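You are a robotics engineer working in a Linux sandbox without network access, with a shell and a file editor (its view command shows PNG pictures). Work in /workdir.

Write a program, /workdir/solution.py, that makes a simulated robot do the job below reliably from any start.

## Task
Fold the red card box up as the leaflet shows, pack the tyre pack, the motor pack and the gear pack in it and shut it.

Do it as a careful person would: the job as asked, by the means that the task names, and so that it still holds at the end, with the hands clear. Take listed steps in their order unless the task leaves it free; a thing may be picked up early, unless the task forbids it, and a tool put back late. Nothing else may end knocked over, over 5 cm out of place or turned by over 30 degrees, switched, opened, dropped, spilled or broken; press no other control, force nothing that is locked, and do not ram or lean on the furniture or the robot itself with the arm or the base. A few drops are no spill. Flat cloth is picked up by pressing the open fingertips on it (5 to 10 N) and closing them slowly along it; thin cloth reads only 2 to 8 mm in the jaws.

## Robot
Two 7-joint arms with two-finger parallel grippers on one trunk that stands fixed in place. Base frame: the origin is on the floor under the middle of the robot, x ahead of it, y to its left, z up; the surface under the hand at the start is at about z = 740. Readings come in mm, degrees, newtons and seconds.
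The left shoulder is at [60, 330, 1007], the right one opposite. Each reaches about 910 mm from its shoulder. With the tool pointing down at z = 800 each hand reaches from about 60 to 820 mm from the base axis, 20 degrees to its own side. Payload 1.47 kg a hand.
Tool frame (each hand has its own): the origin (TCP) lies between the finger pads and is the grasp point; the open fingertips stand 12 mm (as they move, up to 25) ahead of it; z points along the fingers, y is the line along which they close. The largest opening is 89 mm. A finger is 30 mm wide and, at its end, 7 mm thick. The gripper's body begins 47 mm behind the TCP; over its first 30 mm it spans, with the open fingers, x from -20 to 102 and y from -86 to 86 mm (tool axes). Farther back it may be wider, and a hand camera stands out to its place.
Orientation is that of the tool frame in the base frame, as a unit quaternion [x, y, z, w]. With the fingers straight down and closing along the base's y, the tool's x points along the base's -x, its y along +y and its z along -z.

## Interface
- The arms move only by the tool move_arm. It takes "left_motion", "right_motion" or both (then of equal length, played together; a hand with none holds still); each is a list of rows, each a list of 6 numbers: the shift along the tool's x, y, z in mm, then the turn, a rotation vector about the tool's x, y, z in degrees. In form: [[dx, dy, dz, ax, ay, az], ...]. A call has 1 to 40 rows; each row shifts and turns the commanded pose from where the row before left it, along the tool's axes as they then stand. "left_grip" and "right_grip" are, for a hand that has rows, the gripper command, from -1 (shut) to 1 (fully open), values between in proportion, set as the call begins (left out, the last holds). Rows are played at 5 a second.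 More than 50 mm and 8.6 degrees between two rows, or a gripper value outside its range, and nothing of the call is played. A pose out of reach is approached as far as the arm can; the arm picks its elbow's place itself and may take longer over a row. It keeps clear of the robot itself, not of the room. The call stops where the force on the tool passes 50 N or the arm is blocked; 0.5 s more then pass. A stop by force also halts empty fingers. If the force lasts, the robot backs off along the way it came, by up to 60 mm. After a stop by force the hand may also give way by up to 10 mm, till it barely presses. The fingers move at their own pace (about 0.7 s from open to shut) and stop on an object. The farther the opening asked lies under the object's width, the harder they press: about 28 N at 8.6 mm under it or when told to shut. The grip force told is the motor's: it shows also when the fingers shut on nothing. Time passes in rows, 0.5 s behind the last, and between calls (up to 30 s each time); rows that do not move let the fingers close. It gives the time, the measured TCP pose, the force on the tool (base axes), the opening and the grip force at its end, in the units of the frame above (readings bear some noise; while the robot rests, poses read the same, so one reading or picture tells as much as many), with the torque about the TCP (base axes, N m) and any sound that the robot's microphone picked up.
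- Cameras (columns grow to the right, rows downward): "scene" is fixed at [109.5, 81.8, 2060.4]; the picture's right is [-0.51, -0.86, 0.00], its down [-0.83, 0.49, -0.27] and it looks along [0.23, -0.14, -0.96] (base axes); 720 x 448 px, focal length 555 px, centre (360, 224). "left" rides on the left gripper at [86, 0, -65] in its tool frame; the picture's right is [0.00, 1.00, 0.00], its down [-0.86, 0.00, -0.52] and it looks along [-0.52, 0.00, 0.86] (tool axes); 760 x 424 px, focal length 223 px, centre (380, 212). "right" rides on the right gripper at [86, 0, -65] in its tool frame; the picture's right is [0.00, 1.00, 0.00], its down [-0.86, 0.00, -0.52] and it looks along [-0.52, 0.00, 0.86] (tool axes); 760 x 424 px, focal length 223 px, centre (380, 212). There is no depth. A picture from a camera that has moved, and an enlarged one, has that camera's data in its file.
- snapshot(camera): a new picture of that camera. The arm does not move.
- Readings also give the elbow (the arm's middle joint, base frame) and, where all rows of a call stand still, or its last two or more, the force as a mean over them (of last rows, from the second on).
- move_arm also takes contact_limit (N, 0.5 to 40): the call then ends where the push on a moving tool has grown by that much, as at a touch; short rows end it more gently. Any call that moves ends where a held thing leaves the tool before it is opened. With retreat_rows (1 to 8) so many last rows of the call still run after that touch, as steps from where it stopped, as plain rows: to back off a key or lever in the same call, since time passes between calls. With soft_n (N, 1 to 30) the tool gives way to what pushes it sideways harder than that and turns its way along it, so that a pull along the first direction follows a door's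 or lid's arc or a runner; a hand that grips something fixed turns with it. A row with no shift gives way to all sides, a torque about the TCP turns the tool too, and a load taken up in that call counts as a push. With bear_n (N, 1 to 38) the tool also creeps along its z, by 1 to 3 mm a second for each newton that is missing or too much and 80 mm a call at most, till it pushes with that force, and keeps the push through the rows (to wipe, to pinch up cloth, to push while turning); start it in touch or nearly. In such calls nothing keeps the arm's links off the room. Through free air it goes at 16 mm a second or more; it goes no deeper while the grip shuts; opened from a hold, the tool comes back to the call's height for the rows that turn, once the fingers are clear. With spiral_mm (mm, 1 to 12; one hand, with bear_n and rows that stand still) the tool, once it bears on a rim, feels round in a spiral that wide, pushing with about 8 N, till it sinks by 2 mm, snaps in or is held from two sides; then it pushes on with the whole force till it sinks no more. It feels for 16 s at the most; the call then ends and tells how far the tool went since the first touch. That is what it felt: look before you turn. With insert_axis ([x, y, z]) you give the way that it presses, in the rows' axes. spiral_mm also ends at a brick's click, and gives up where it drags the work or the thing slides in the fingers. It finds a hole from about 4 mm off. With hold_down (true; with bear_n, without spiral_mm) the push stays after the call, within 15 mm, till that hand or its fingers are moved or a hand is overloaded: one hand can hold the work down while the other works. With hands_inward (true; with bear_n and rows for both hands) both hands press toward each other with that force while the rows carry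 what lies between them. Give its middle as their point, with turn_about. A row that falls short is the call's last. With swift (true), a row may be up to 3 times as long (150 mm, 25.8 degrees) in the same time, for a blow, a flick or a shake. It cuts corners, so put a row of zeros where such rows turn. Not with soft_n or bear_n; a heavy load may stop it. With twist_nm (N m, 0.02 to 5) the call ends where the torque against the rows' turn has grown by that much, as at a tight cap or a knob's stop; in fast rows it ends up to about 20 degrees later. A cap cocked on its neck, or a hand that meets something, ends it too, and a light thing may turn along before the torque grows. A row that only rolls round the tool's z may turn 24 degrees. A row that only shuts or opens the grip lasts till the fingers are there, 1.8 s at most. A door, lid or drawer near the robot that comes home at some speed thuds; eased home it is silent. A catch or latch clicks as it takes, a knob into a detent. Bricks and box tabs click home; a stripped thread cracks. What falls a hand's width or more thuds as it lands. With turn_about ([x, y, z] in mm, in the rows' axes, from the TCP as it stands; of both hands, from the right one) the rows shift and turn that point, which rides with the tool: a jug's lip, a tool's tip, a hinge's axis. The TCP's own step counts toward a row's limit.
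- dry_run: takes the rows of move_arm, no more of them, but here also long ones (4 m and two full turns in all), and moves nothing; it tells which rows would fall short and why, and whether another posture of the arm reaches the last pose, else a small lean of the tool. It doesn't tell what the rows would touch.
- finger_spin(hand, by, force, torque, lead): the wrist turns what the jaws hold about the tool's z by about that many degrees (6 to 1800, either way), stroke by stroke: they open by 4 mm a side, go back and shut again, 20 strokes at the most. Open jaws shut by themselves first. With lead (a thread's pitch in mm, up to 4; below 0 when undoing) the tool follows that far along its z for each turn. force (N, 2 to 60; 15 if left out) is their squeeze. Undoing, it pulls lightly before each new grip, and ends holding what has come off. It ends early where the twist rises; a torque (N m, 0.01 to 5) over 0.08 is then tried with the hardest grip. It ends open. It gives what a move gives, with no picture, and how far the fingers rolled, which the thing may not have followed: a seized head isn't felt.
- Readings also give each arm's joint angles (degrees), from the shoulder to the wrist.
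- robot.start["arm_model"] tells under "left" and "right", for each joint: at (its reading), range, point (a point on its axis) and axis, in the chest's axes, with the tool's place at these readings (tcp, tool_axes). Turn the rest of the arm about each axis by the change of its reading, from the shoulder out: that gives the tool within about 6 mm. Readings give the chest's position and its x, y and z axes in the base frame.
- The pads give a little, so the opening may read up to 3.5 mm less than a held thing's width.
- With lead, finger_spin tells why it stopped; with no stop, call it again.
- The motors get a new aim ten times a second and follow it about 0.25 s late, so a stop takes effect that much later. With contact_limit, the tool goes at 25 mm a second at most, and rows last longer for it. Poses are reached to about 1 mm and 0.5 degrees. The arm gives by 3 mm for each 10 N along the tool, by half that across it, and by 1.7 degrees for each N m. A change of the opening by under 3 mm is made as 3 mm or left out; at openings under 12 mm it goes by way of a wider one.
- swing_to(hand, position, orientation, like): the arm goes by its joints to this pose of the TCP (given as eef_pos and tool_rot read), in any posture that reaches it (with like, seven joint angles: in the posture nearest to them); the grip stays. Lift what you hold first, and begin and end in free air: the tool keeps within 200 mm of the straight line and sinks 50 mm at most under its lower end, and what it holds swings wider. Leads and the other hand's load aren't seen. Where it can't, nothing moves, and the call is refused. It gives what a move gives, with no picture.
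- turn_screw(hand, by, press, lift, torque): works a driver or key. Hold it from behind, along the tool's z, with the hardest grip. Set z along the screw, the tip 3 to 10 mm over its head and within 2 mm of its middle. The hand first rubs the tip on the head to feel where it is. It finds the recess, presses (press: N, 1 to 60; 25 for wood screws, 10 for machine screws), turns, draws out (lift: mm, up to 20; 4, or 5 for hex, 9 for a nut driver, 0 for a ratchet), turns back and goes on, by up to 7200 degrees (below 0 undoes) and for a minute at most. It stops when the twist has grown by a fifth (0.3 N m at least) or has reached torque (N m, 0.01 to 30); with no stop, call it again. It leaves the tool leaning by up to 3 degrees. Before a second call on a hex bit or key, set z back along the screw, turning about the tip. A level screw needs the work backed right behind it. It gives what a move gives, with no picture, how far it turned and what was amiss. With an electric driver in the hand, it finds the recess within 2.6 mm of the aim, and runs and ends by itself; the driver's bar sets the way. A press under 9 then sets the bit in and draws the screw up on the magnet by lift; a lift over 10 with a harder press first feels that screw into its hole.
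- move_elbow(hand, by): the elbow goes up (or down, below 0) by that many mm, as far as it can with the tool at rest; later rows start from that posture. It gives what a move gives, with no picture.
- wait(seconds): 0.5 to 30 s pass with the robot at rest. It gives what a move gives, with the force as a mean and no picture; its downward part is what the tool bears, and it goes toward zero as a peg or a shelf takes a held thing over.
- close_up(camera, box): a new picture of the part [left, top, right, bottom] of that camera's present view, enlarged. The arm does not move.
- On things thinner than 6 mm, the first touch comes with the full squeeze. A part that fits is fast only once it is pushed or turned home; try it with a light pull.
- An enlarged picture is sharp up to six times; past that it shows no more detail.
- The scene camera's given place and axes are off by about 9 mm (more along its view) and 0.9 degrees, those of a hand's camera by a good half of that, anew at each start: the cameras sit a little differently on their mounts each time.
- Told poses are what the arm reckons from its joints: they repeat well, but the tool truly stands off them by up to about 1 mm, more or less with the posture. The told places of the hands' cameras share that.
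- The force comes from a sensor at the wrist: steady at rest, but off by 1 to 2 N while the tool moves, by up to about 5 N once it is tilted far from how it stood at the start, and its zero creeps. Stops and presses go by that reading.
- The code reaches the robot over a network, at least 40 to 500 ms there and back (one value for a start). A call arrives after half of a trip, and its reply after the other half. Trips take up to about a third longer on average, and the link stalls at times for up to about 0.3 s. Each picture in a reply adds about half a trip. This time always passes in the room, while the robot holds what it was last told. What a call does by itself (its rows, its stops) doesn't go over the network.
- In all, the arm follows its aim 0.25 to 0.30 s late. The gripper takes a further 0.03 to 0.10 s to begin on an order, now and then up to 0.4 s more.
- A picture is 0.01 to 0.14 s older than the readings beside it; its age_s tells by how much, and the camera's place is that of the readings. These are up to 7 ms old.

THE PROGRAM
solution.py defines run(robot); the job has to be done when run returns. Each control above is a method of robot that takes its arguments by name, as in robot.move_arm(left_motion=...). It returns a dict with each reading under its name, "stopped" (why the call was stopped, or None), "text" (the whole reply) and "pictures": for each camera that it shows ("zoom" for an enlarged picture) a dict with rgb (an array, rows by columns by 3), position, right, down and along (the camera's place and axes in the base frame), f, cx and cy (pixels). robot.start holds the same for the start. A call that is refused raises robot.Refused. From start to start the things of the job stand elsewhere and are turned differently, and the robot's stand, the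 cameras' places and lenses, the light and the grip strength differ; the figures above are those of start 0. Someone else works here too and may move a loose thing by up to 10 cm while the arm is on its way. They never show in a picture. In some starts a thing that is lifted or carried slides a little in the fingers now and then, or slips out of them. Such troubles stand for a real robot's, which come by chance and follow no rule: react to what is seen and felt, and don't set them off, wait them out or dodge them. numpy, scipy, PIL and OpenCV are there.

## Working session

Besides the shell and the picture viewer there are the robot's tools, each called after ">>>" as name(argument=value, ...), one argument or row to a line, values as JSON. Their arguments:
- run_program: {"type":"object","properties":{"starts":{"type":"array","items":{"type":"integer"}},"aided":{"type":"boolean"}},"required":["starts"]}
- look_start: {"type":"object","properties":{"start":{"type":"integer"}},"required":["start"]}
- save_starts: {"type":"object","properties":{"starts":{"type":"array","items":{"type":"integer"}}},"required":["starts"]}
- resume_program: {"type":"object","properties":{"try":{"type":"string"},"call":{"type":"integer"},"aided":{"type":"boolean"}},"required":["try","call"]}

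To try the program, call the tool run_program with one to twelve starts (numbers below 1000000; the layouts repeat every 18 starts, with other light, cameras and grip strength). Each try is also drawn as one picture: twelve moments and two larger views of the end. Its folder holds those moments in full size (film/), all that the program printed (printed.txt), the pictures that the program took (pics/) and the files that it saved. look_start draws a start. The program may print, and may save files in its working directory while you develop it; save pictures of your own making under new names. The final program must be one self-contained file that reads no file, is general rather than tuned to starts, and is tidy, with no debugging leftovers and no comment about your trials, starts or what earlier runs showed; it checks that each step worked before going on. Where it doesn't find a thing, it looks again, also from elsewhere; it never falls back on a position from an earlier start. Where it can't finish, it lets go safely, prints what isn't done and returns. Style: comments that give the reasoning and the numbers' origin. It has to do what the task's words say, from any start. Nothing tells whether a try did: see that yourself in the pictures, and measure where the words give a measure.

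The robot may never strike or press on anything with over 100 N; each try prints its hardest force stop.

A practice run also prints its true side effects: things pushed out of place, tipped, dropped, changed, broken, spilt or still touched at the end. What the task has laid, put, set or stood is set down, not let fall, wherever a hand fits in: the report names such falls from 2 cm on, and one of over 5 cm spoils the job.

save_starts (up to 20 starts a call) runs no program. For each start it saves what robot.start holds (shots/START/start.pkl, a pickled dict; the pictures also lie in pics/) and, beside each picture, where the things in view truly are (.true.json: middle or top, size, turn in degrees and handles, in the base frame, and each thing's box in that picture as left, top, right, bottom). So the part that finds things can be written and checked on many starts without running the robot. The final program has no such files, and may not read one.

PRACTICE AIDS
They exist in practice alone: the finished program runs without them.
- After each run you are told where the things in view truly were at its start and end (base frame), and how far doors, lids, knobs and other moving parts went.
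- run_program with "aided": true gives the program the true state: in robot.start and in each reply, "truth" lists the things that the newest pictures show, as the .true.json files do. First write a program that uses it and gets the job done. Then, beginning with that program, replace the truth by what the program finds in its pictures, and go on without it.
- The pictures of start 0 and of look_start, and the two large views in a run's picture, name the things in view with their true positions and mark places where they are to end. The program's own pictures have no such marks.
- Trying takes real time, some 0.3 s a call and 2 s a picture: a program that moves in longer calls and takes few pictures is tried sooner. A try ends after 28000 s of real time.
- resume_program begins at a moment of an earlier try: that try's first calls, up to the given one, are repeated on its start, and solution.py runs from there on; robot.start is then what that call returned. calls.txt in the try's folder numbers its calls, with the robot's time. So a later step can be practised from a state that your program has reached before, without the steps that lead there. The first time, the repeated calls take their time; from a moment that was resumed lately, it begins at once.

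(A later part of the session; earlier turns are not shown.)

>>> run_program(
  starts=[0],
  aided=true,
)

```text
start 0: the program ran to its end; ended at 3 s after 4 calls; force stops 0; side effects: none; picture: runs/002_start0/film.png
truly, at the start (base frame, mm): red card box middle [496.0, -70.0, 741.0], turned -57.0 degrees; tyre pack middle [473.0, -309.0, 751.0], turned -81.0 degrees; red card box inside top [497.0, -69.0, 743.0], turned -57.0 degrees; motor pack middle [499.0, 174.0, 752.0], turned -132.0 degrees; gear pack middle [355.0, 156.0, 750.0], turned 137.0 degrees; scrap tray middle [520.0, 300.0, 751.0], turned -93.0 degrees; red card box wall top middle [407.0, -127.0, 741.0], turned to -0.0 degrees (shut 90.0, open 0.0); red card box inner wall middle [387.0, -140.0, 741.0], turned to 0.0 degrees (shut 90.0, open 0.0); red card box front wall middle [427.0, -114.0, 741.0], turned to -0.0 degrees (shut 90.0, open 0.0); red card box right front ear middle [484.0, -205.0, 741.0], turned to -0.0 degrees (shut 90.0, open 0.0); red card box left lid wing middle [579.0, 100.0, 741.0], turned to 0.0 degrees (shut 90.0, open 0.0); red card box left back ear middle [506.0, 65.0, 741.0], turned to 0.0 degrees (shut 90.0, open 0.0); red card box right side middle [554.0, -159.0, 741.0], turned to 0.0 degrees (shut 90.0, open 0.0); red thumb nut middle [540.0, 437.0, 791.0], turned -90.0 degrees; red card box left front ear middle [367.0, -25.0, 741.0], turned to -0.0 degrees (shut 90.0, open 0.0); red card box left side middle [437.0, 20.0, 741.0], turned to 0.0 degrees (shut 90.0, open 0.0)
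truly, at the end (base frame, mm): red card box middle [496.0, -70.0, 741.0], turned -57.0 degrees; tyre pack middle [473.0, -309.0, 751.0], turned -81.0 degrees; red card box inside top [497.0, -69.0, 743.0], turned -57.0 degrees; motor pack middle [499.0, 174.0, 752.0], turned -132.0 degrees; gear pack middle [355.0, 156.0, 750.0], turned 137.0 degrees; scrap tray middle [520.0, 300.0, 751.0], turned -93.0 degrees; red card box wall top middle [407.0, -127.0, 741.0], turned to -0.0 degrees (shut 90.0, open 0.0); red card box inner wall middle [387.0, -140.0, 741.0], turned to 0.0 degrees (shut 90.0, open 0.0); red card box front wall middle [427.0, -114.0, 741.0], turned to -0.0 degrees (shut 90.0, open 0.0); red card box right front ear middle [484.0, -205.0, 741.0], turned to -0.0 degrees (shut 90.0, open 0.0); red card box left lid wing middle [579.0, 100.0, 741.0], turned to 0.0 degrees (shut 90.0, open 0.0); red card box left back ear middle [506.0, 65.0, 741.0], turned to 0.0 degrees (shut 90.0, open 0.0); red card box right side middle [554.0, -159.0, 741.0], turned to 0.0 degrees (shut 90.0, open 0.0); red thumb nut middle [540.0, 437.0, 791.0], turned -90.0 degrees; red card box left front ear middle [367.0, -25.0, 741.0], turned to -0.0 degrees (shut 90.0, open 0.0); red card box left side middle [437.0, 20.0, 741.0], turned to 0.0 degrees (shut 90.0, open 0.0)
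truly, parts that move: red card box wall top turns from 90 (shut) to 0 (open) degrees: -0 at the start, -0 to -0 on the way, -0 at the end; red card box inner wall turns from 90 (shut) to 0 (open) degrees: 0 at the start, 0 to 0 on the way, 0 at the end; red card box front wall turns from 90 (shut) to 0 (open) degrees: -0 at the start, -0 to -0 on the way, -0 at the end; red card box right front ear turns from 90 (shut) to 0 (open) degrees: -0 at the start, -0 to -0 on the way, -0 at the end; red card box left lid wing turns from 90 (shut) to 0 (open) degrees: 0 at the start, 0 to 0 on the way, 0 at the end; red card box left back ear turns from 90 (shut) to 0 (open) degrees: 0 at the start, 0 to 0 on the way, 0 at the end; red card box right side turns from 90 (shut) to 0 (open) degrees: 0 at the start, 0 to 0 on the way, 0 at the end; red card box left front ear turns from 90 (shut) to 0 (open) degrees: -0 at the start, -0 to -0 on the way, -0 at the end
dict_keys(['stopped', 'text', 'time', 'left_eef_pos', 'left_tool_rot', 'left_ft_force', 'left_wrist_torque', 'left_finger_gap', 'left_gripper_force', 'left_joint angles', 'left_elbow', 'right_eef_pos', 'right_tool_rot', 'right_ft_force', 'right_wrist_torque', 'right_finger_gap', 'right_gripper_force', 'right_joint angles', 'right_elbow', 'chest position', 'chest axes', 'truth', 'pictures', 'arm_model'])
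['red card box', 'tyre pack', 'red card box inside', 'motor pack', 'gear pack', 'scrap tray', 'red card box wall top', 'red card box inner wall', 'red card box front wall', 'red card box right front ear', 'red card box left lid wing', 'red card box left back ear', 'red card box right side', 'red thumb nut', 'red card box left front ear', 'red card box left side']
2.99 times; it has an f, cx and cy of its own
time: 2.0
left_eef_pos: [488.3, 217.5, 979.7]
left_tool_rot: [-0.002, 1.0, 0.0, 0.0]
left_ft_force: [-0.1, 0.0, 0.0]
left_wrist_torque: [0.0, -0.01, 0.0]
left_finger_gap: 88.8
left_gripper_force: 0.2
left_joint angles: [96.6, -23.8, -73.0, 119.9, -24.3, 69.3, -145.7]
left_elbow: [122.0, 428.0, 1281.1]
right_eef_pos: [429.4, -173.1, 1000.6]
right_tool_rot: [-0.001, 0.954, 0.002, 0.301]
right_ft_force: [-0.3, 0.3, -0.1]
right_wrist_torque: [-0.02, -0.04, -0.02]
right_finger_gap: 88.8
right_gripper_force: 0.1
right_joint angles: [62.9, -39.8, -30.3, 151.5, -56.4, 46.3, -111.8]
right_elbow: [13.9, -478.2, 1261.2]
right joints allow a turn about the tool's z of: [360.0, -70.0]
chest position: [-0.1, -0.0, 1006.9]
chest axes: [[1.0, 0.0, 0.0001], [0.0, 1.0, 0.0], [-0.0001, 0.0, 1.0]]
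dict_keys(['stopped', 'text', 'time', 'left_eef_pos', 'left_tool_rot', 'left_ft_force', 'left_wrist_torque', 'left_finger_gap', 'left_gripper_force', 'left_joint angles', 'left_elbow', 'right_eef_pos', 'right_tool_rot', 'right_ft_force', 'right_wrist_torque', 'right_finger_gap', 'right_gripper_force', 'right_joint angles', 'right_elbow', "right joints allow a turn about the tool's z of", 'chest position', 'chest axes', 'truth', 'pictures']) dict_keys([])
taken
1.84 times; it has an f, cx and cy of its own
```

```bash
cd /workdir; ls -R runs/002_start0; cat runs/002_start0/calls.txt
```

```text
runs/002_start0:
calls.txt
film
film.png
pics
printed.txt
solution.py

runs/002_start0/film:
00_0s.png
01_0s.png
02_0s.png
03_0s.png
04_0s.png
05_0s.png
06_3s.png
07_3s.png
08_3s.png
09_3s.png
10_3s.png
11_3s.png

runs/002_start0/pics:
000_left.json
000_left.png
000_right.json
000_right.png
000_scene.json
000_scene.png
001_zoom.json
001_zoom.png
003_right.json
003_right.png
004_zoom.json
004_zoom.png
1 0.1 s close_up
2 2.0 s move_arm
3 2.2 s snapshot
4 2.5 s close_up
```

View /workdir/runs/002_start0/pics/001_zoom.png

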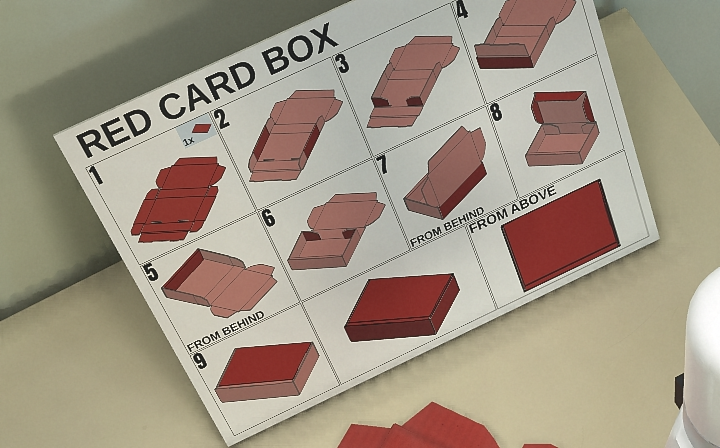

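View /workdir/runs/002_start0/pics/003_right.png

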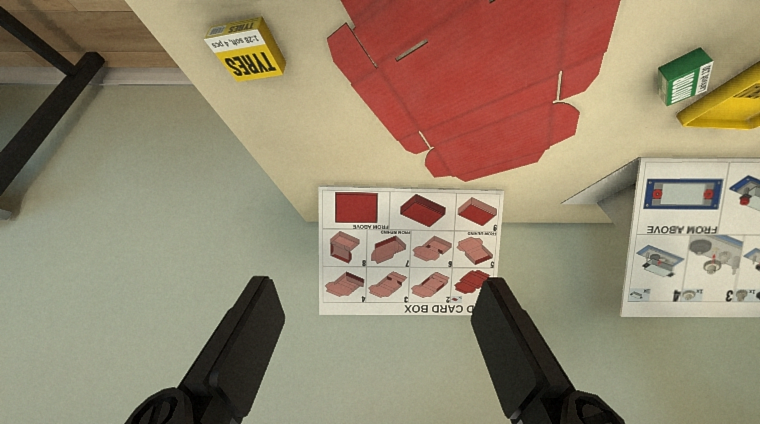

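View /workdir/runs/002_start0/film.png

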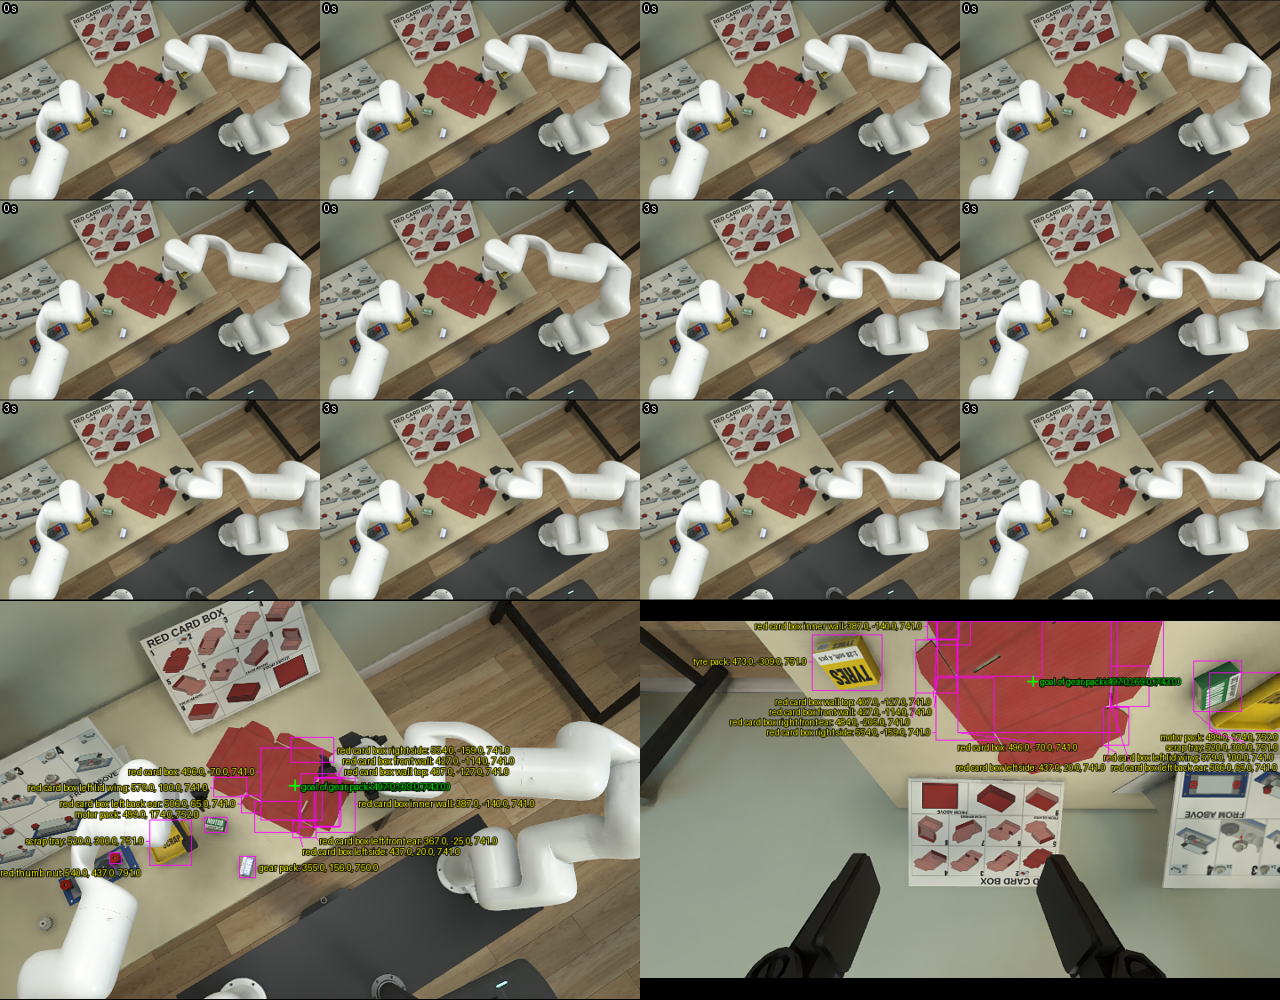

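```bash
cd /workdir; cat > solution.py <<'E'
import numpy as np
from PIL import Image
from scipy.spatial.transform import Rotation as Rot
def rows_to(p0,R0,p1,R1,step=40,ang=7):
    rv=(R0.inv()*R1).as_rotvec(degrees=True)
    n=int(max(1,np.ceil(np.linalg.norm(p1-p0)/step),np.ceil(np.linalg.norm(rv)/ang)))
    rows=[];R=R0
    for i in range(n):
        rows.append(list(R.inv().apply((p1-p0)/n))+list(rv/n))
        R=R*Rot.from_rotvec(rv/n,degrees=True)
    return [[float(x) for x in r] for r in rows]
def run(robot):
    st=robot.start
    def go(h,p,R):
        nonlocal st
        st=robot.move_arm(**{h+'_motion':rows_to(np.array(st[h+'_eef_pos']),Rot.from_quat(st[h+'_tool_rot']),np.array(p,float),R)})
        print(st[h+'_eef_pos'],st['stopped'])
    D=Rot.from_quat([0,1,0,0])
    go('left',[400,350,1050],D)
    go('right',[600,-80,900],D*Rot.from_rotvec([0,-15,0],degrees=True))
    r=robot.snapshot(camera='right')
    p=r['pictures']['right']
    print({k:v for k,v in p.items() if k!='rgb'})
    # camera straight down above the blank
    Rd=D*Rot.from_rotvec([0,31.1,0],degrees=True)
    for cam in ([520,-55,1000],[450,-100,920],[590,-10,920]):
        go('right',np.array(cam)-Rd.apply([86,0,-65]),Rd)
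        r=robot.snapshot(camera='right')
        for b in ([190,0,570,212],[190,106,570,318],[190,212,570,424]):
            robot.close_up(camera='right',box=b)
    go('right',[400,-300,1050],D)
    for b in ([155,20,275,95],[235,0,355,75],[185,70,305,150],[260,30,380,110]):
        robot.close_up(camera='scene',box=b)
E
```

```text
(no output)
```

>>> run_program(
  starts=[0],
)

```text
start 0: the program ran to its end; ended at 18 s after 23 calls; force stops 0; side effects: none; picture: runs/003_start0/film.png
truly, at the start (base frame, mm): red card box middle [496.0, -70.0, 741.0], turned -57.0 degrees; tyre pack middle [473.0, -309.0, 751.0], turned -81.0 degrees; red card box inside top [497.0, -69.0, 743.0], turned -57.0 degrees; motor pack middle [499.0, 174.0, 752.0], turned -132.0 degrees; gear pack middle [355.0, 156.0, 750.0], turned 137.0 degrees; scrap tray middle [520.0, 300.0, 751.0], turned -93.0 degrees; red card box wall top middle [407.0, -127.0, 741.0], turned to -0.0 degrees (shut 90.0, open 0.0); red card box inner wall middle [387.0, -140.0, 741.0], turned to 0.0 degrees (shut 90.0, open 0.0); red card box front wall middle [427.0, -114.0, 741.0], turned to -0.0 degrees (shut 90.0, open 0.0); red card box right front ear middle [484.0, -205.0, 741.0], turned to -0.0 degrees (shut 90.0, open 0.0); red card box left lid wing middle [579.0, 100.0, 741.0], turned to 0.0 degrees (shut 90.0, open 0.0); red card box left back ear middle [506.0, 65.0, 741.0], turned to 0.0 degrees (shut 90.0, open 0.0); red card box right side middle [554.0, -159.0, 741.0], turned to 0.0 degrees (shut 90.0, open 0.0); red thumb nut middle [540.0, 437.0, 791.0], turned -90.0 degrees; red card box left front ear middle [367.0, -25.0, 741.0], turned to -0.0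 degrees (shut 90.0, open 0.0); red card box left side middle [437.0, 20.0, 741.0], turned to 0.0 degrees (shut 90.0, open 0.0)
truly, at the end (base frame, mm): red card box middle [496.0, -70.0, 741.0], turned -57.0 degrees; tyre pack middle [473.0, -309.0, 751.0], turned -81.0 degrees; red card box inside top [497.0, -69.0, 743.0], turned -57.0 degrees; motor pack middle [499.0, 174.0, 752.0], turned -132.0 degrees; gear pack middle [355.0, 156.0, 750.0], turned 137.0 degrees; red thumb nut middle [540.0, 437.0, 791.0], turned -90.0 degrees; scrap tray middle [520.0, 300.0, 751.0], turned -93.0 degrees; red card box right front ear middle [484.0, -205.0, 741.0], turned to -0.0 degrees (shut 90.0, open 0.0); drive gear middle [540.0, 478.0, 764.0], turned -84.0 degrees; gearbox cover middle [540.0, 505.0, 767.0], turned -90.0 degrees; red card box inner wall middle [387.0, -140.0, 741.0], turned to 0.0 degrees (shut 90.0, open 0.0); red card box wall top middle [407.0, -127.0, 741.0], turned to -0.0 degrees (shut 90.0, open 0.0); red card box front wall middle [427.0, -114.0, 741.0], turned to -0.0 degrees (shut 90.0, open 0.0); red card box right side middle [554.0, -159.0, 741.0], turned to 0.0 degrees (shut 90.0, open 0.0); red card box left front ear middle [367.0, -25.0, 741.0], turned to -0.0 degrees (shut 90.0, open 0.0); red card box right back ear middle [622.0, -115.0, 741.0], turned to 0.0 degrees (shut 90.0, open 0.0)
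truly, parts that move: red card box wall top turns from 90 (shut) to 0 (open) degrees: -0 at the start, -0 to -0 on the way, -0 at the end; red card box inner wall turns from 90 (shut) to 0 (open) degrees: 0 at the start, 0 to 0 on the way, 0 at the end; red card box front wall turns from 90 (shut) to 0 (open) degrees: -0 at the start, -0 to -0 on the way, -0 at the end; red card box right front ear turns from 90 (shut) to 0 (open) degrees: -0 at the start, -0 to -0 on the way, -0 at the end; red card box left lid wing turns from 90 (shut) to 0 (open) degrees: 0 at the start, 0 to 0 on the way, 0 at the end; red card box left back ear turns from 90 (shut) to 0 (open) degrees: 0 at the start, 0 to 0 on the way, 0 at the end; red card box right side turns from 90 (shut) to 0 (open) degrees: 0 at the start, 0 to 0 on the way, 0 at the end; red card box left front ear turns from 90 (shut) to 0 (open) degrees: -0 at the start, -0 to -0 on the way, -0 at the end
[399.9, 350.3, 1050.5] None
[599.7, -79.7, 899.4] None
{'position': array([499.1, -79.8, 939. ]), 'right': array([-1.6e-03,  1.0e+00,  5.0e-04]), 'down': array([0.6911, 0.0008, 0.7228]), 'along': array([ 0.7228,  0.0015, -0.6911]), 'f': 223.4, 'cx': 380.0, 'cy': 212.0, 'age_s': 0.041}
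[560.4, -55.5, 900.6] None
[489.3, -100.0, 820.5] None
[583.3, -40.0, 819.5] None
[400.3, -298.7, 1050.5] None
```

```bash
cd /workdir; ls runs/003_start0/pics | tr '\n' ' '; cat > mont.py <<'E'
import sys
from PIL import Image, ImageDraw
def mont(files,out,cols=2,scale=1.0,label=True):
    ims=[Image.open(f).convert('RGB') for f in files]
    ims=[i.resize((int(i.width*scale),int(i.height*scale)),Image.LANCZOS) for i in ims]
    w=max(i.width for i in ims);h=max(i.height for i in ims)
    rows=(len(ims)+cols-1)//cols
    W=Image.new('RGB',(w*cols,h*rows))
    for k,i in enumerate(ims):
        if label: ImageDraw.Draw(i).text((3,3),files[k].split('/')[-1][:-4],fill=(255,255,0),stroke_width=1,stroke_fill=(0,0,0))
        W.paste(i,((k%cols)*w,(k//cols)*h))
    W.save(out)
if __name__=='__main__':
    mont(sys.argv[4:],sys.argv[1],int(sys.argv[2]),float(sys.argv[3]))
E
cd runs/003_start0/pics; python3 /workdir/mont.py /workdir/pics/a.png 2 1 02[0-3]_zoom.png; python3 /workdir/mont.py /workdir/pics/b.png 2 1 00[3-7]*.png
```

```text
000_left.json 000_left.png 000_right.json 000_right.png 000_scene.json 000_scene.png 003_right.json 003_right.png 006_right.json 006_right.png 007_zoom.json 007_zoom.png 008_zoom.json 008_zoom.png 009_zoom.json 009_zoom.png 011_right.json 011_right.png 012_zoom.json 012_zoom.png 013_zoom.json 013_zoom.png 014_zoom.json 014_zoom.png 017_right.json 017_right.png 018_zoom.json 018_zoom.png 019_zoom.json 019_zoom.png 020_zoom.json 020_zoom.png 022_zoom.json 022_zoom.png 023_zoom.json 023_zoom.png 024_zoom.json 024_zoom.png 026_zoom.json 026_zoom.png 
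```

View /workdir/pics/a.png

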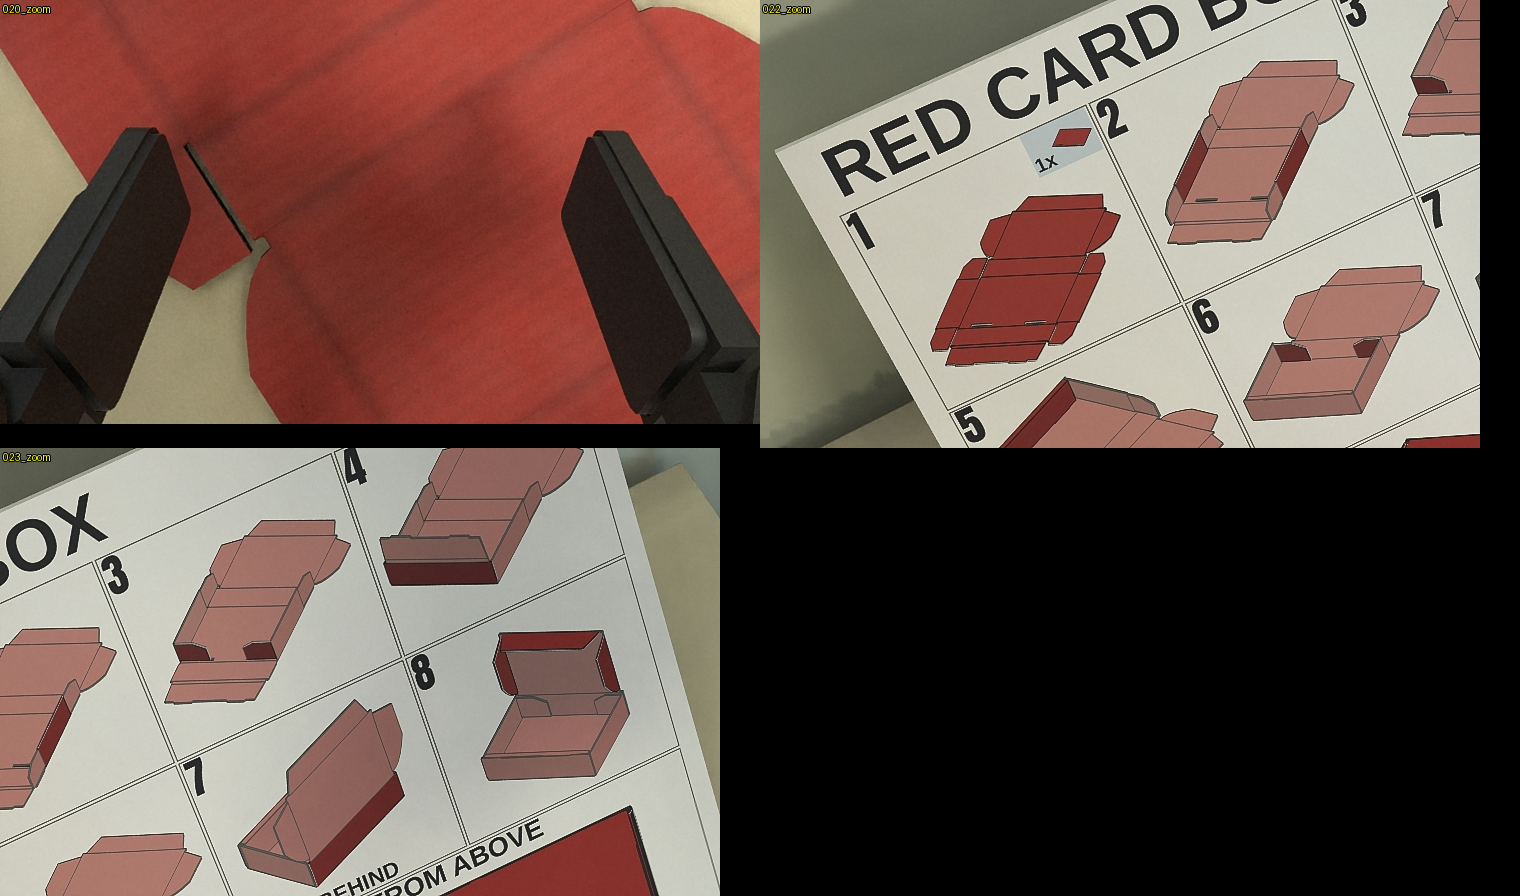

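View /workdir/pics/b.png

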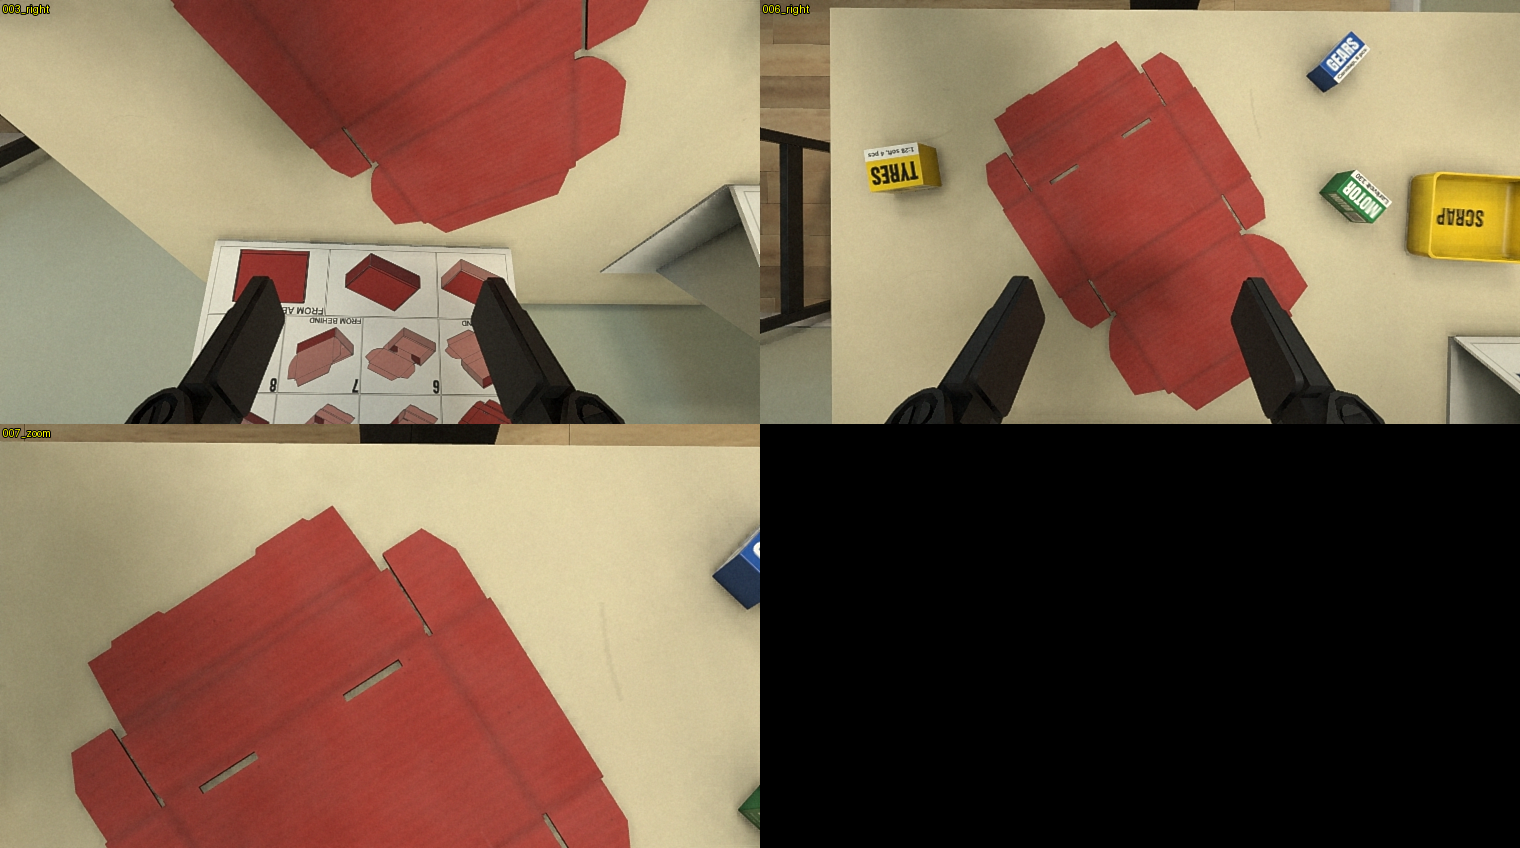

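```bash
cd /workdir; cat > vis.py <<'E'
import numpy as np, cv2, json
from PIL import Image
def load(f):
    p=json.load(open(f[:-4]+'.json')); 
    for k in ('position','right','down','along'): p[k]=np.array(p[k])
    p['rgb']=np.array(Image.open(f).convert('RGB')); return p
def proj(p,X):
    d=np.asarray(X,float)-p['position']; z=d@p['along']
    return np.stack([p['cx']+p['f']*(d@p['right'])/z,p['cy']+p['f']*(d@p['down'])/z],-1),z
def ortho(p,o,yaw,xr,yr,s,z):
    xs=np.arange(xr[0],xr[1],1/s); ys=np.arange(yr[1],yr[0],-1/s)
    U,V=np.meshgrid(xs,ys); c,sn=np.cos(np.radians(yaw)),np.sin(np.radians(yaw))
    X=np.stack([o[0]+c*U-sn*V,o[1]+sn*U+c*V,np.full_like(U,z)],-1)
    uv,zz=proj(p,X)
    return cv2.remap(p['rgb'],(uv[...,0]-.5).astype('f4'),(uv[...,1]-.5).astype('f4'),cv2.INTER_CUBIC)
E
python3 - <<'E'
import sys; sys.path.insert(0,'/workdir')
from vis import *
d='/workdir/runs/003_start0/pics/'
s=3
im=ortho(load(d+'006_right.png'),(496,-70),-57,(-150,150),(-165,275),s,743)
for f in ['007','008','009']:
    i2=ortho(load(d+f+'_zoom.png'),(496,-70),-57,(-150,150),(-165,275),s,743)
    m=cv2.erode((i2.sum(2)>0).astype('u1'),np.ones((9,9)))>0
    im[m]=i2[m]
im=np.ascontiguousarray(im)
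for x in range(-140,150,20):
    cv2.line(im,((x+150)*s,0),((x+150)*s,12),(0,0,255),1); cv2.putText(im,str(x),((x+150)*s-12,25),0,.4,(0,0,255))
for y in range(-160,275,20):
    cv2.line(im,(0,(275-y)*s),(12,(275-y)*s),(0,0,255),1); cv2.putText(im,str(y),(14,(275-y)*s+4),0,.4,(0,0,255))
Image.fromarray(im).save('/workdir/pics/a.png')
E
cd runs/003_start0/pics; python3 /workdir/mont.py /workdir/pics/b.png 2 1 024_zoom.png 026_zoom.png
cd /workdir; python3 - <<'E'
import json,numpy as np,collections
acc=collections.defaultdict(list)
for s in range(18):
    th={}
    for c in ['scene','left','right']:
        for t in json.load(open(f'shots/{s}/pics/000_{c}.true.json'))['things']:
            th[t['name']]=t
    b=th['red card box'];a=np.radians(b['yaw']);R=np.array([[np.cos(a),np.sin(a),0],[-np.sin(a),np.cos(a),0],[0,0,1]])
    for n,t in th.items():
        if 'moves' in t:
            o=np.array(b['centre'])*[1,1,0]
            acc[n].append(np.r_[R@(t['centre']-o),R@(t['pivot']-o),R@t['axis'],R@(t.get('handles',[o])[0]-o),t['shut_open']])
np.set_printoptions(precision=1,suppress=True,linewidth=200)
for n,v in acc.items(): print(n,len(v),np.mean(v,0))
E
```

```text
red card box wall top 12 [  -0.2 -105.9  741.    -0.2 -102.8  741.    -1.     0.     0.     0.     0.     0.    90.     0. ]
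red card box inner wall 11 [  -0.3 -129.6  741.    -0.3 -109.2  741.    -1.     0.     0.    -0.3 -141.7  741.    90.     0. ]
red card box front wall 13 [ -0.4 -82.2 741.   -0.2 -61.7 741.   -1.    0.    0.    0.    0.    0.   90.    0. ]
red card box right front ear 15 [ 106.8  -84.1  741.   107.4  -58.5  741.    -1.     0.     0.   102.4 -103.6  741.    90.     0. ]
red card box left lid wing 9 [ -97.5  161.8  741.   -82.6  159.2  741.    -0.     1.     0.  -107.5  170.6  741.    90.     0. ]
red card box left back ear 11 [-107.2   81.5  741.  -108.1   58.1  741.     1.    -0.     0.   -98.7   98.6  741.    90.     0. ]
red card box right side 17 [107.1  -0.1 741.   86.3  -0.1 741.   -0.   -1.    0.    0.    0.    0.   90.    0. ]
red card box left front ear 10 [-107.2  -84.1  741.  -107.7  -58.3  741.    -1.     0.     0.   -98.6 -103.4  741.    90.     0. ]
red card box left side 12 [-107.1   -0.1  741.   -86.7    0.1  741.     0.     1.     0.     0.     0.     0.    90.     0. ]
red card box right back ear 15 [106.8  81.4 741.  107.6  58.1 741.    1.   -0.    0.  102.6  98.7 741.   90.    0. ]
red card box right lid wing 12 [ 97.3 161.6 741.   82.  159.  741.   -0.   -1.    0.  107.2 170.6 741.   90.    0. ]
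red card box back wall 13 [ -0.2  82.4 741.   -0.1  61.6 741.    1.   -0.    0.    0.    0.    0.   90.    0. ]
red card box lid 11 [ -0.1 159.2 741.   -0.1 102.5 741.    1.   -0.    0.    0.    0.    0.   90.    0. ]
red card box lid flap 6 [ -0.5 231.6 741.   -0.5 215.6 741.    1.    0.    0.   -0.4 240.6 741.   90.    0. ]
```

View /workdir/pics/a.png

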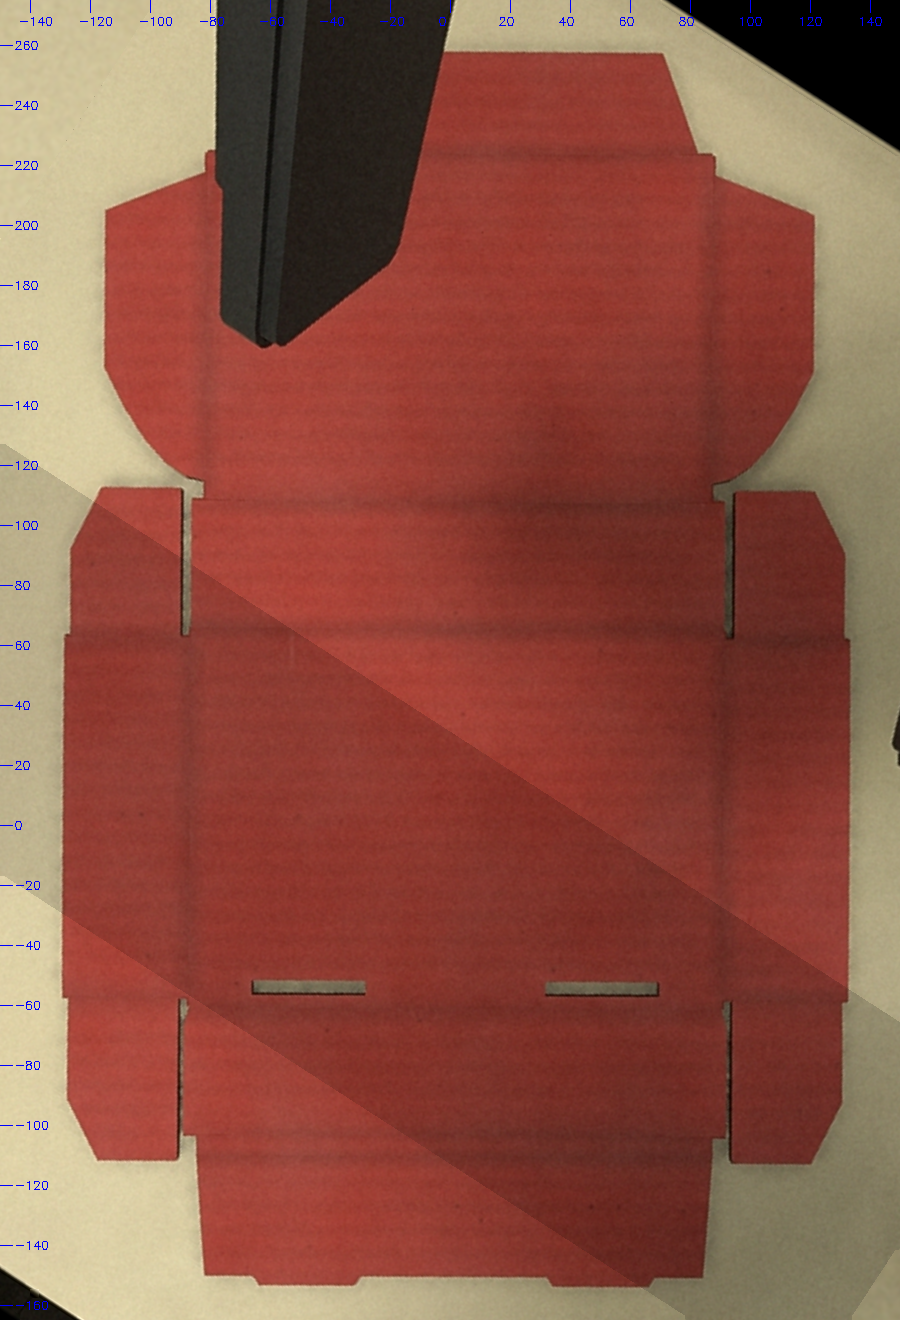

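View /workdir/pics/b.png

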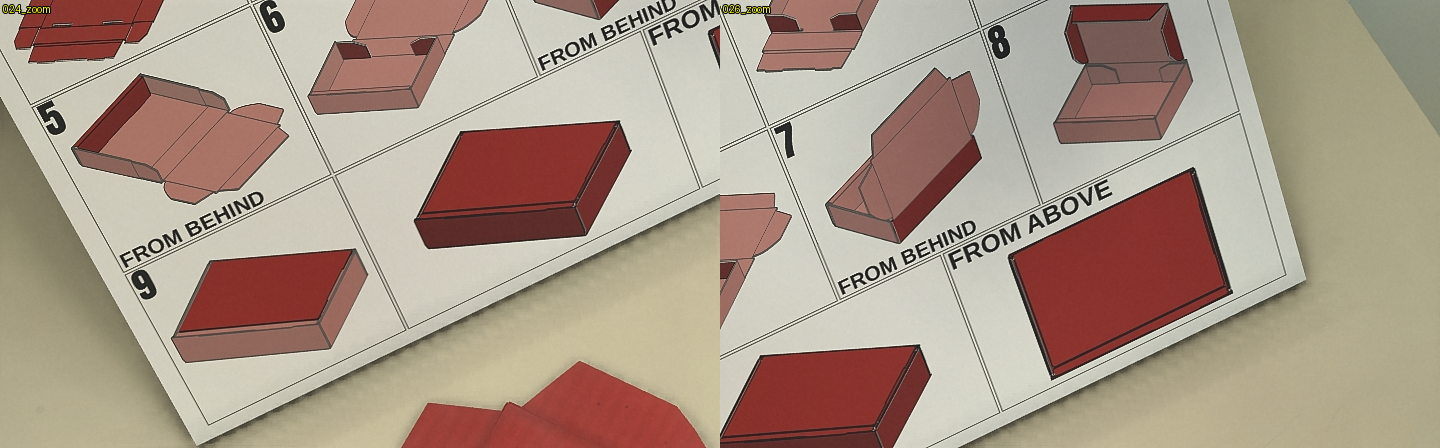

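```bash
mkdir -p /workdir/dev; cd /workdir/dev; cat > lib0.py <<'E'
import numpy as np, time, json
from scipy.spatial.transform import Rotation as Rot
np.set_printoptions(precision=2,suppress=True,linewidth=200)
A=lambda *a: np.array(a,float)
def rv(v): return Rot.from_rotvec(np.array(v,float),degrees=True)
DOWN=Rot.from_quat([0,1,0,0])
def interp(a,b,n):
    (p0,R0),(p1,R1)=a,b
    w=(R0.inv()*R1).as_rotvec()
    return [(p0+(p1-p0)*k/n,R0*Rot.from_rotvec(w*k/n)) for k in range(1,n+1)]
def nsteps(a,b,step,ang):
    return int(max(1,np.ceil(np.linalg.norm(b[0]-a[0])/step-1e-6),np.ceil(np.degrees((a[1].inv()*b[1]).magnitude())/ang-1e-6)))
def torows(a,poses):
    rows=[]
    for b in poses:
        rows.append([float(x) for x in np.r_[a[1].inv().apply(b[0]-a[0]),(a[1].inv()*b[1]).as_rotvec(degrees=True)]]); a=b
    return rows
class Bot:
    def __init__(s,robot):
        s.r=robot; s.st=robot.start; s.truth={}
        s.note(s.st)
    def note(s,r):
        if 'left_eef_pos' in r: s.st=r
        for t in r.get('truth',[]) or []: s.truth[t['name'].replace('red card box ','')]=t
        return r
    def pose(s,h): return np.array(s.st[h+'_eef_pos'],float),Rot.from_quat(s.st[h+'_tool_rot'])
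    def F(s,h): return np.array(s.st[h+'_ft_force'])
    def go(s,h,way,step=40,ang=7.5,grip=None,still=0,**kw):
        if isinstance(way,tuple): way=[way]
        a=s.pose(h); poses=[]; c=a
        for b in way:
            b=(np.array(b[0],float),b[1]); poses+=interp(c,b,nsteps(c,b,step,ang)); c=b
        poses+=[c]*still
        rows=torows(a,poses)
        for i in range(0,len(rows),40):
            k={h+'_motion':rows[i:i+40]}
            if grip is not None: k[h+'_grip']=grip
            r=s.note(s.r.move_arm(**k,**kw))
            if r['stopped']: break
        return r
    def show(s,h,tag=''):
        print(tag,h,'t',s.st['time'],s.st[h+'_eef_pos'],'F',s.st[h+'_ft_force'],'gap',s.st[h+'_finger_gap'],s.st['stopped'] or '')
    def snap(s,c='scene'):
        r=s.r.snapshot(camera=c); s.note(r)
        return r
    def angles(s,r):
        print('   ',{t['name'].replace('red card box ',''):t['now'] for t in r.get('truth',[]) if 'now' in t},[ (t['centre'],t['yaw'],t['tilt']) for t in r.get('truth',[]) if t['name']=='red card box'])
E
cat > e1.py <<'E'
def run(robot):
    b=Bot(robot)
    b.go('left',(A(400,350,1050),DOWN))
    h='right'
    P=A(360,-270,800)
    b.go(h,(P,DOWN),grip=-1); b.show(h)
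    b.go(h,(P,DOWN),still=3); b.show(h)
    r=b.go(h,(P-[0,0,60],DOWN),step=3,contact_limit=3); print(r['text'])
    for i in range(3):
        b.note(robot.move_arm(right_motion=[[0]*6]*3)); b.show(h,'zero')
    for i in range(4):
        b.note(robot.move_arm(right_motion=[[0,0,1,0,0,0]]+[[0]*6]*3)); b.show(h,'1mm')
    for i in range(2):
        b.note(robot.move_arm(right_motion=[[0]*6]*3)); b.show(h,'zero')
    b.note(robot.move_arm(left_motion=[[0,0,1,0,0,0]]*3)); b.show(h,'other')
    b.note(robot.wait(seconds=2)); b.show(h,'wait')
    def touch(P,R,tag,grip=None):
        b.go(h,(b.pose(h)[0]+[0,0,20],b.pose(h)[1]))
        b.go(h,(P,R),grip=grip,still=3); f0=b.F(h)
        b.go(h,(P-[0,0,60],R),step=2,contact_limit=3)
        b.note(robot.wait(seconds=.5))
        print(tag,b.pose(h)[0],b.F(h)-f0,b.st[h+'_finger_gap'],(R.inv()*b.pose(h)[1]).as_rotvec(degrees=True))
    touch(A(360,-270,775),DOWN,'table')
    touch(A(496,-70,775),DOWN,'card')
    touch(A(400,-230,775),DOWN,'table2')
    for ax in ([0,-1,0],[1,0,0]):
        for a in (10,20,30,45,60):
            touch(A(380,-250,778),DOWN*rv(np.array(ax)*a),'tilt %s %d'%(ax,a))
    for g in (-.5,0,.5,1):
        touch(A(360,-250,775),DOWN,'grip %s'%g,grip=g)
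    b.go(h,(A(450,-80,900),DOWN),grip=-1)
    # look at the right hand from the left
    for yaw in (0,90):
        b.go(h,(A(450,-80,900),rv([0,0,yaw])*DOWN))
        Rl=rv([0,0,-90])*DOWN*rv([0,-50,0])
        b.go('left',(A(450,150,960)-Rl.apply([86,0,-65]),Rl)); b.show('left')
        b.snap('left')
        from_p=b.snap('left')['pictures']['left']
        d=A(450,-80,905)-from_p['position']; z=d@from_p['along']
        u,v=380+223.4*(d@from_p['right'])/z,212+223.4*(d@from_p['down'])/z
        robot.close_up(camera='left',box=[int(u-64),int(v-45),int(u+64),int(v+27)])
E
cat lib0.py e1.py > ../solution.py
```

```text
(no output)
```

>>> run_program(
  starts=[0],
)

```text
start 0: the program ran to its end; ended at 155 s after 94 calls; force stops 0; side effects: none; picture: runs/004_start0/film.png
truly, at the start (base frame, mm): red card box middle [496.0, -70.0, 741.0], turned -57.0 degrees; tyre pack middle [473.0, -309.0, 751.0], turned -81.0 degrees; red card box inside top [497.0, -69.0, 743.0], turned -57.0 degrees; motor pack middle [499.0, 174.0, 752.0], turned -132.0 degrees; gear pack middle [355.0, 156.0, 750.0], turned 137.0 degrees; scrap tray middle [520.0, 300.0, 751.0], turned -93.0 degrees; red card box wall top middle [407.0, -127.0, 741.0], turned to -0.0 degrees (shut 90.0, open 0.0); red card box inner wall middle [387.0, -140.0, 741.0], turned to 0.0 degrees (shut 90.0, open 0.0); red card box front wall middle [427.0, -114.0, 741.0], turned to -0.0 degrees (shut 90.0, open 0.0); red card box right front ear middle [484.0, -205.0, 741.0], turned to -0.0 degrees (shut 90.0, open 0.0); red card box left lid wing middle [579.0, 100.0, 741.0], turned to 0.0 degrees (shut 90.0, open 0.0); red card box left back ear middle [506.0, 65.0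, 741.0], turned to 0.0 degrees (shut 90.0, open 0.0); red card box right side middle [554.0, -159.0, 741.0], turned to 0.0 degrees (shut 90.0, open 0.0); red thumb nut middle [540.0, 437.0, 791.0], turned -90.0 degrees; red card box left front ear middle [367.0, -25.0, 741.0], turned to -0.0 degrees (shut 90.0, open 0.0); red card box left side middle [437.0, 20.0, 741.0], turned to 0.0 degrees (shut 90.0, open 0.0)
truly, at the end (base frame, mm): red card box middle [496.0, -69.0, 741.0], turned -57.0 degrees; tyre pack middle [473.0, -309.0, 751.0], turned -81.0 degrees; red card box inside top [497.0, -69.0, 743.0], turned -57.0 degrees; gear pack middle [355.0, 156.0, 750.0], turned 137.0 degrees; red card box front wall middle [427.0, -114.0, 741.0], turned to 0.0 degrees (shut 90.0, open 0.0); red card box wall top middle [407.0, -127.0, 742.0], turned to -0.0 degrees (shut 90.0, open 0.0); red card box inner wall middle [387.0, -140.0, 742.0], turned to -0.0 degrees (shut 90.0, open 0.0); red card box left front ear middle [367.0, -25.0, 742.0], turned to -0.0 degrees (shut 90.0, open 0.0); red card box left side middle [437.0, 20.0, 742.0], turned to 0.0 degrees (shut 90.0, open 0.0); red card box back wall middle [565.0, -25.0, 741.0], turned to 0.0 degrees (shut 90.0, open 0.0); red card box right front ear middle [484.0, -205.0, 742.0], turned to -0.0 degrees (shut 90.0, open 0.0); red card box right side middle [554.0, -159.0, 742.0], turned to 0.0 degrees (shut 90.0, open 0.0); red card box left back ear middle [506.0, 65.0, 742.0], turned to 0.0 degrees (shut 90.0, open 0.0); red card box right back ear middle [622.0, -115.0, 742.0], turned to 0.0 degrees (shut 90.0, open 0.0); red card box lid middle [629.0, 17.0, 741.0], turned to -0.0 degrees (shut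 90.0, open 0.0); red card box left lid wing middle [579.0, 100.0, 741.0], turned to 0.0 degrees (shut 90.0, open 0.0)
truly, parts that move: red card box wall top turns from 90 (shut) to 0 (open) degrees: -0 at the start, -0 to -0 on the way, -0 at the end; red card box inner wall turns from 90 (shut) to 0 (open) degrees: 0 at the start, 0 to 0 on the way, -0 at the end; red card box front wall turns from 90 (shut) to 0 (open) degrees: -0 at the start, -0 to -0 on the way, 0 at the end; red card box right front ear turns from 90 (shut) to 0 (open) degrees: -0 at the start, -0 to -0 on the way, -0 at the end; red card box left lid wing turns from 90 (shut) to 0 (open) degrees: 0 at the start, 0 to 0 on the way, 0 at the end; red card box left back ear turns from 90 (shut) to 0 (open) degrees: 0 at the start, 0 to 0 on the way, 0 at the end; red card box right side turns from 90 (shut) to 0 (open) degrees: 0 at the start, 0 to 0 on the way, 0 at the end; red card box left front ear turns from 90 (shut) to 0 (open) degrees: -0 at the start, -0 to -0 on the way, -0 at the end
bout the tool's z of: [340.0, -50.0]
chest position: [-0.0, -0.0, 1006.9]
chest axes: [[1.0, 0.0, 0.0], [0.0, 1.0, 0.0], [0.0, 0.0, 1.0]]
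stopped in row 14 (right hand): the force on the tool changed by as much as was asked; the commanded pose now lies on the row's line, as far along as the tool got
zero right t 10.2 [360.0, -270.0, 764.3] F [0.0, 0.5, 0.4] gap 0.0 
zero right t 11.6 [360.0, -270.0, 764.3] F [0.1, 0.7, 0.5] gap 0.0 
zero right t 12.9 [360.0, -270.0, 764.3] F [0.1, 0.6, 0.4] gap 0.0 
1mm right t 14.5 [360.0, -270.0, 764.2] F [-2.4, -0.3, 5.5] gap 0.0 
1mm right t 16.0 [360.1, -269.9, 764.2] F [-5.5, -1.3, 12.0] gap 0.0 
1mm right t 17.6 [360.1, -269.9, 764.2] F [-8.7, -2.5, 18.5] gap 0.0 
1mm right t 19.1 [360.1, -269.9, 764.2] F [-12.3, -3.3, 25.5] gap 0.0 
zero right t 20.5 [360.1, -269.9, 764.2] F [-12.5, -3.3, 25.5] gap 0.0 
zero right t 21.8 [360.1, -269.9, 764.2] F [-12.3, -3.2, 25.6] gap 0.0 
other right t 23.2 [360.1, -269.9, 764.2] F [-12.2, -3.2, 25.4] gap 0.0 
wait right t 25.9 [360.2, -269.9, 764.2] F [-12.1, -3.2, 25.4] gap 0.0 
table [ 360.5 -270.5  764.2] [-0.2  0.   0. ] 0.0 [ 0.23 -0.11  0.11]
card [496.5 -70.6 767.3] [0.3 0.  0.1] 0.0 [ 0.23 -0.11  0.11]
table2 [ 399.6 -229.5  764.5] [ 0.   0.  -0.2] 0.0 [-0.11  0.46  0.  ]
tilt [0, -1, 0] 10 [ 380.  -250.   766.5] [0.1 0.1 0.9] 0.0 [-0.22  0.13  0.13]
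tilt [0, -1, 0] 20 [ 379.8 -250.3  767.8] [-0.8  0.3  2.8] 0.0 [-0.15 -0.04 -0.21]
tilt [0, -1, 0] 30 [ 380.1 -249.7  768.4] [ 0.1 -0.7  0.8] 0.0 [-0.17  0.09 -0.19]
tilt [0, -1, 0] 45 [ 380.4 -249.5  767.7] [-0.2  0.2  0.3] 0.0 [ 0.04 -0.03  0.11]
tilt [0, -1, 0] 60 [ 380.4 -250.   765.2] [-0.6  0.3  0.7] 0.0 [-0.1  -0.1   0.06]
tilt [1, 0, 0] 10 [ 379.6 -249.4  764.4] [0.1 0.2 0.7] 0.0 [-0.02 -0.01 -0.11]
tilt [1, 0, 0] 20 [ 380.5 -249.3  764.3] [ 0.2  0.  -0.2] 0.0 [-0.08 -0.11  0.02]
tilt [1, 0, 0] 30 [ 379.7 -250.2  763.2] [0.1 0.3 0.2] 0.0 [0.02 0.14 0.08]
tilt [1, 0, 0] 45 [ 380.1 -250.   760.9] [ 0.1 -0.1  0. ] 0.0 [ 0.03  0.36 -0.03]
tilt [1, 0, 0] 60 [ 379.8 -249.4  765.5] [0.2 0.4 0.4] 0.0 [ 0.26 -0.2   0.11]
grip -0.5 [ 360.5 -249.6  765.2] [-0.5  0.4  0.3] 22.0 [-0.34 -0.11  0.11]
grip 0 [ 360.4 -249.8  763.5] [0.2 0.  0.6] 44.8 [0.11 0.   0.11]
grip 0.5 [ 360.2 -250.4  759.6] [ 0.1  0.1 -0.4] 66.8 [0.11 0.11 0.11]
grip 1 [ 359.7 -249.8  752.2] [0.9 0.  1.2] 88.8 [ 0.    0.11 -0.23]
 left t 146.1 [438.7, 107.8, 997.2] F [1.0, -0.5, 0.3] gap 88.8 
 left t 153.7 [438.7, 104.5, 997.2] F [1.0, -0.8, -0.2] gap 88.8
```

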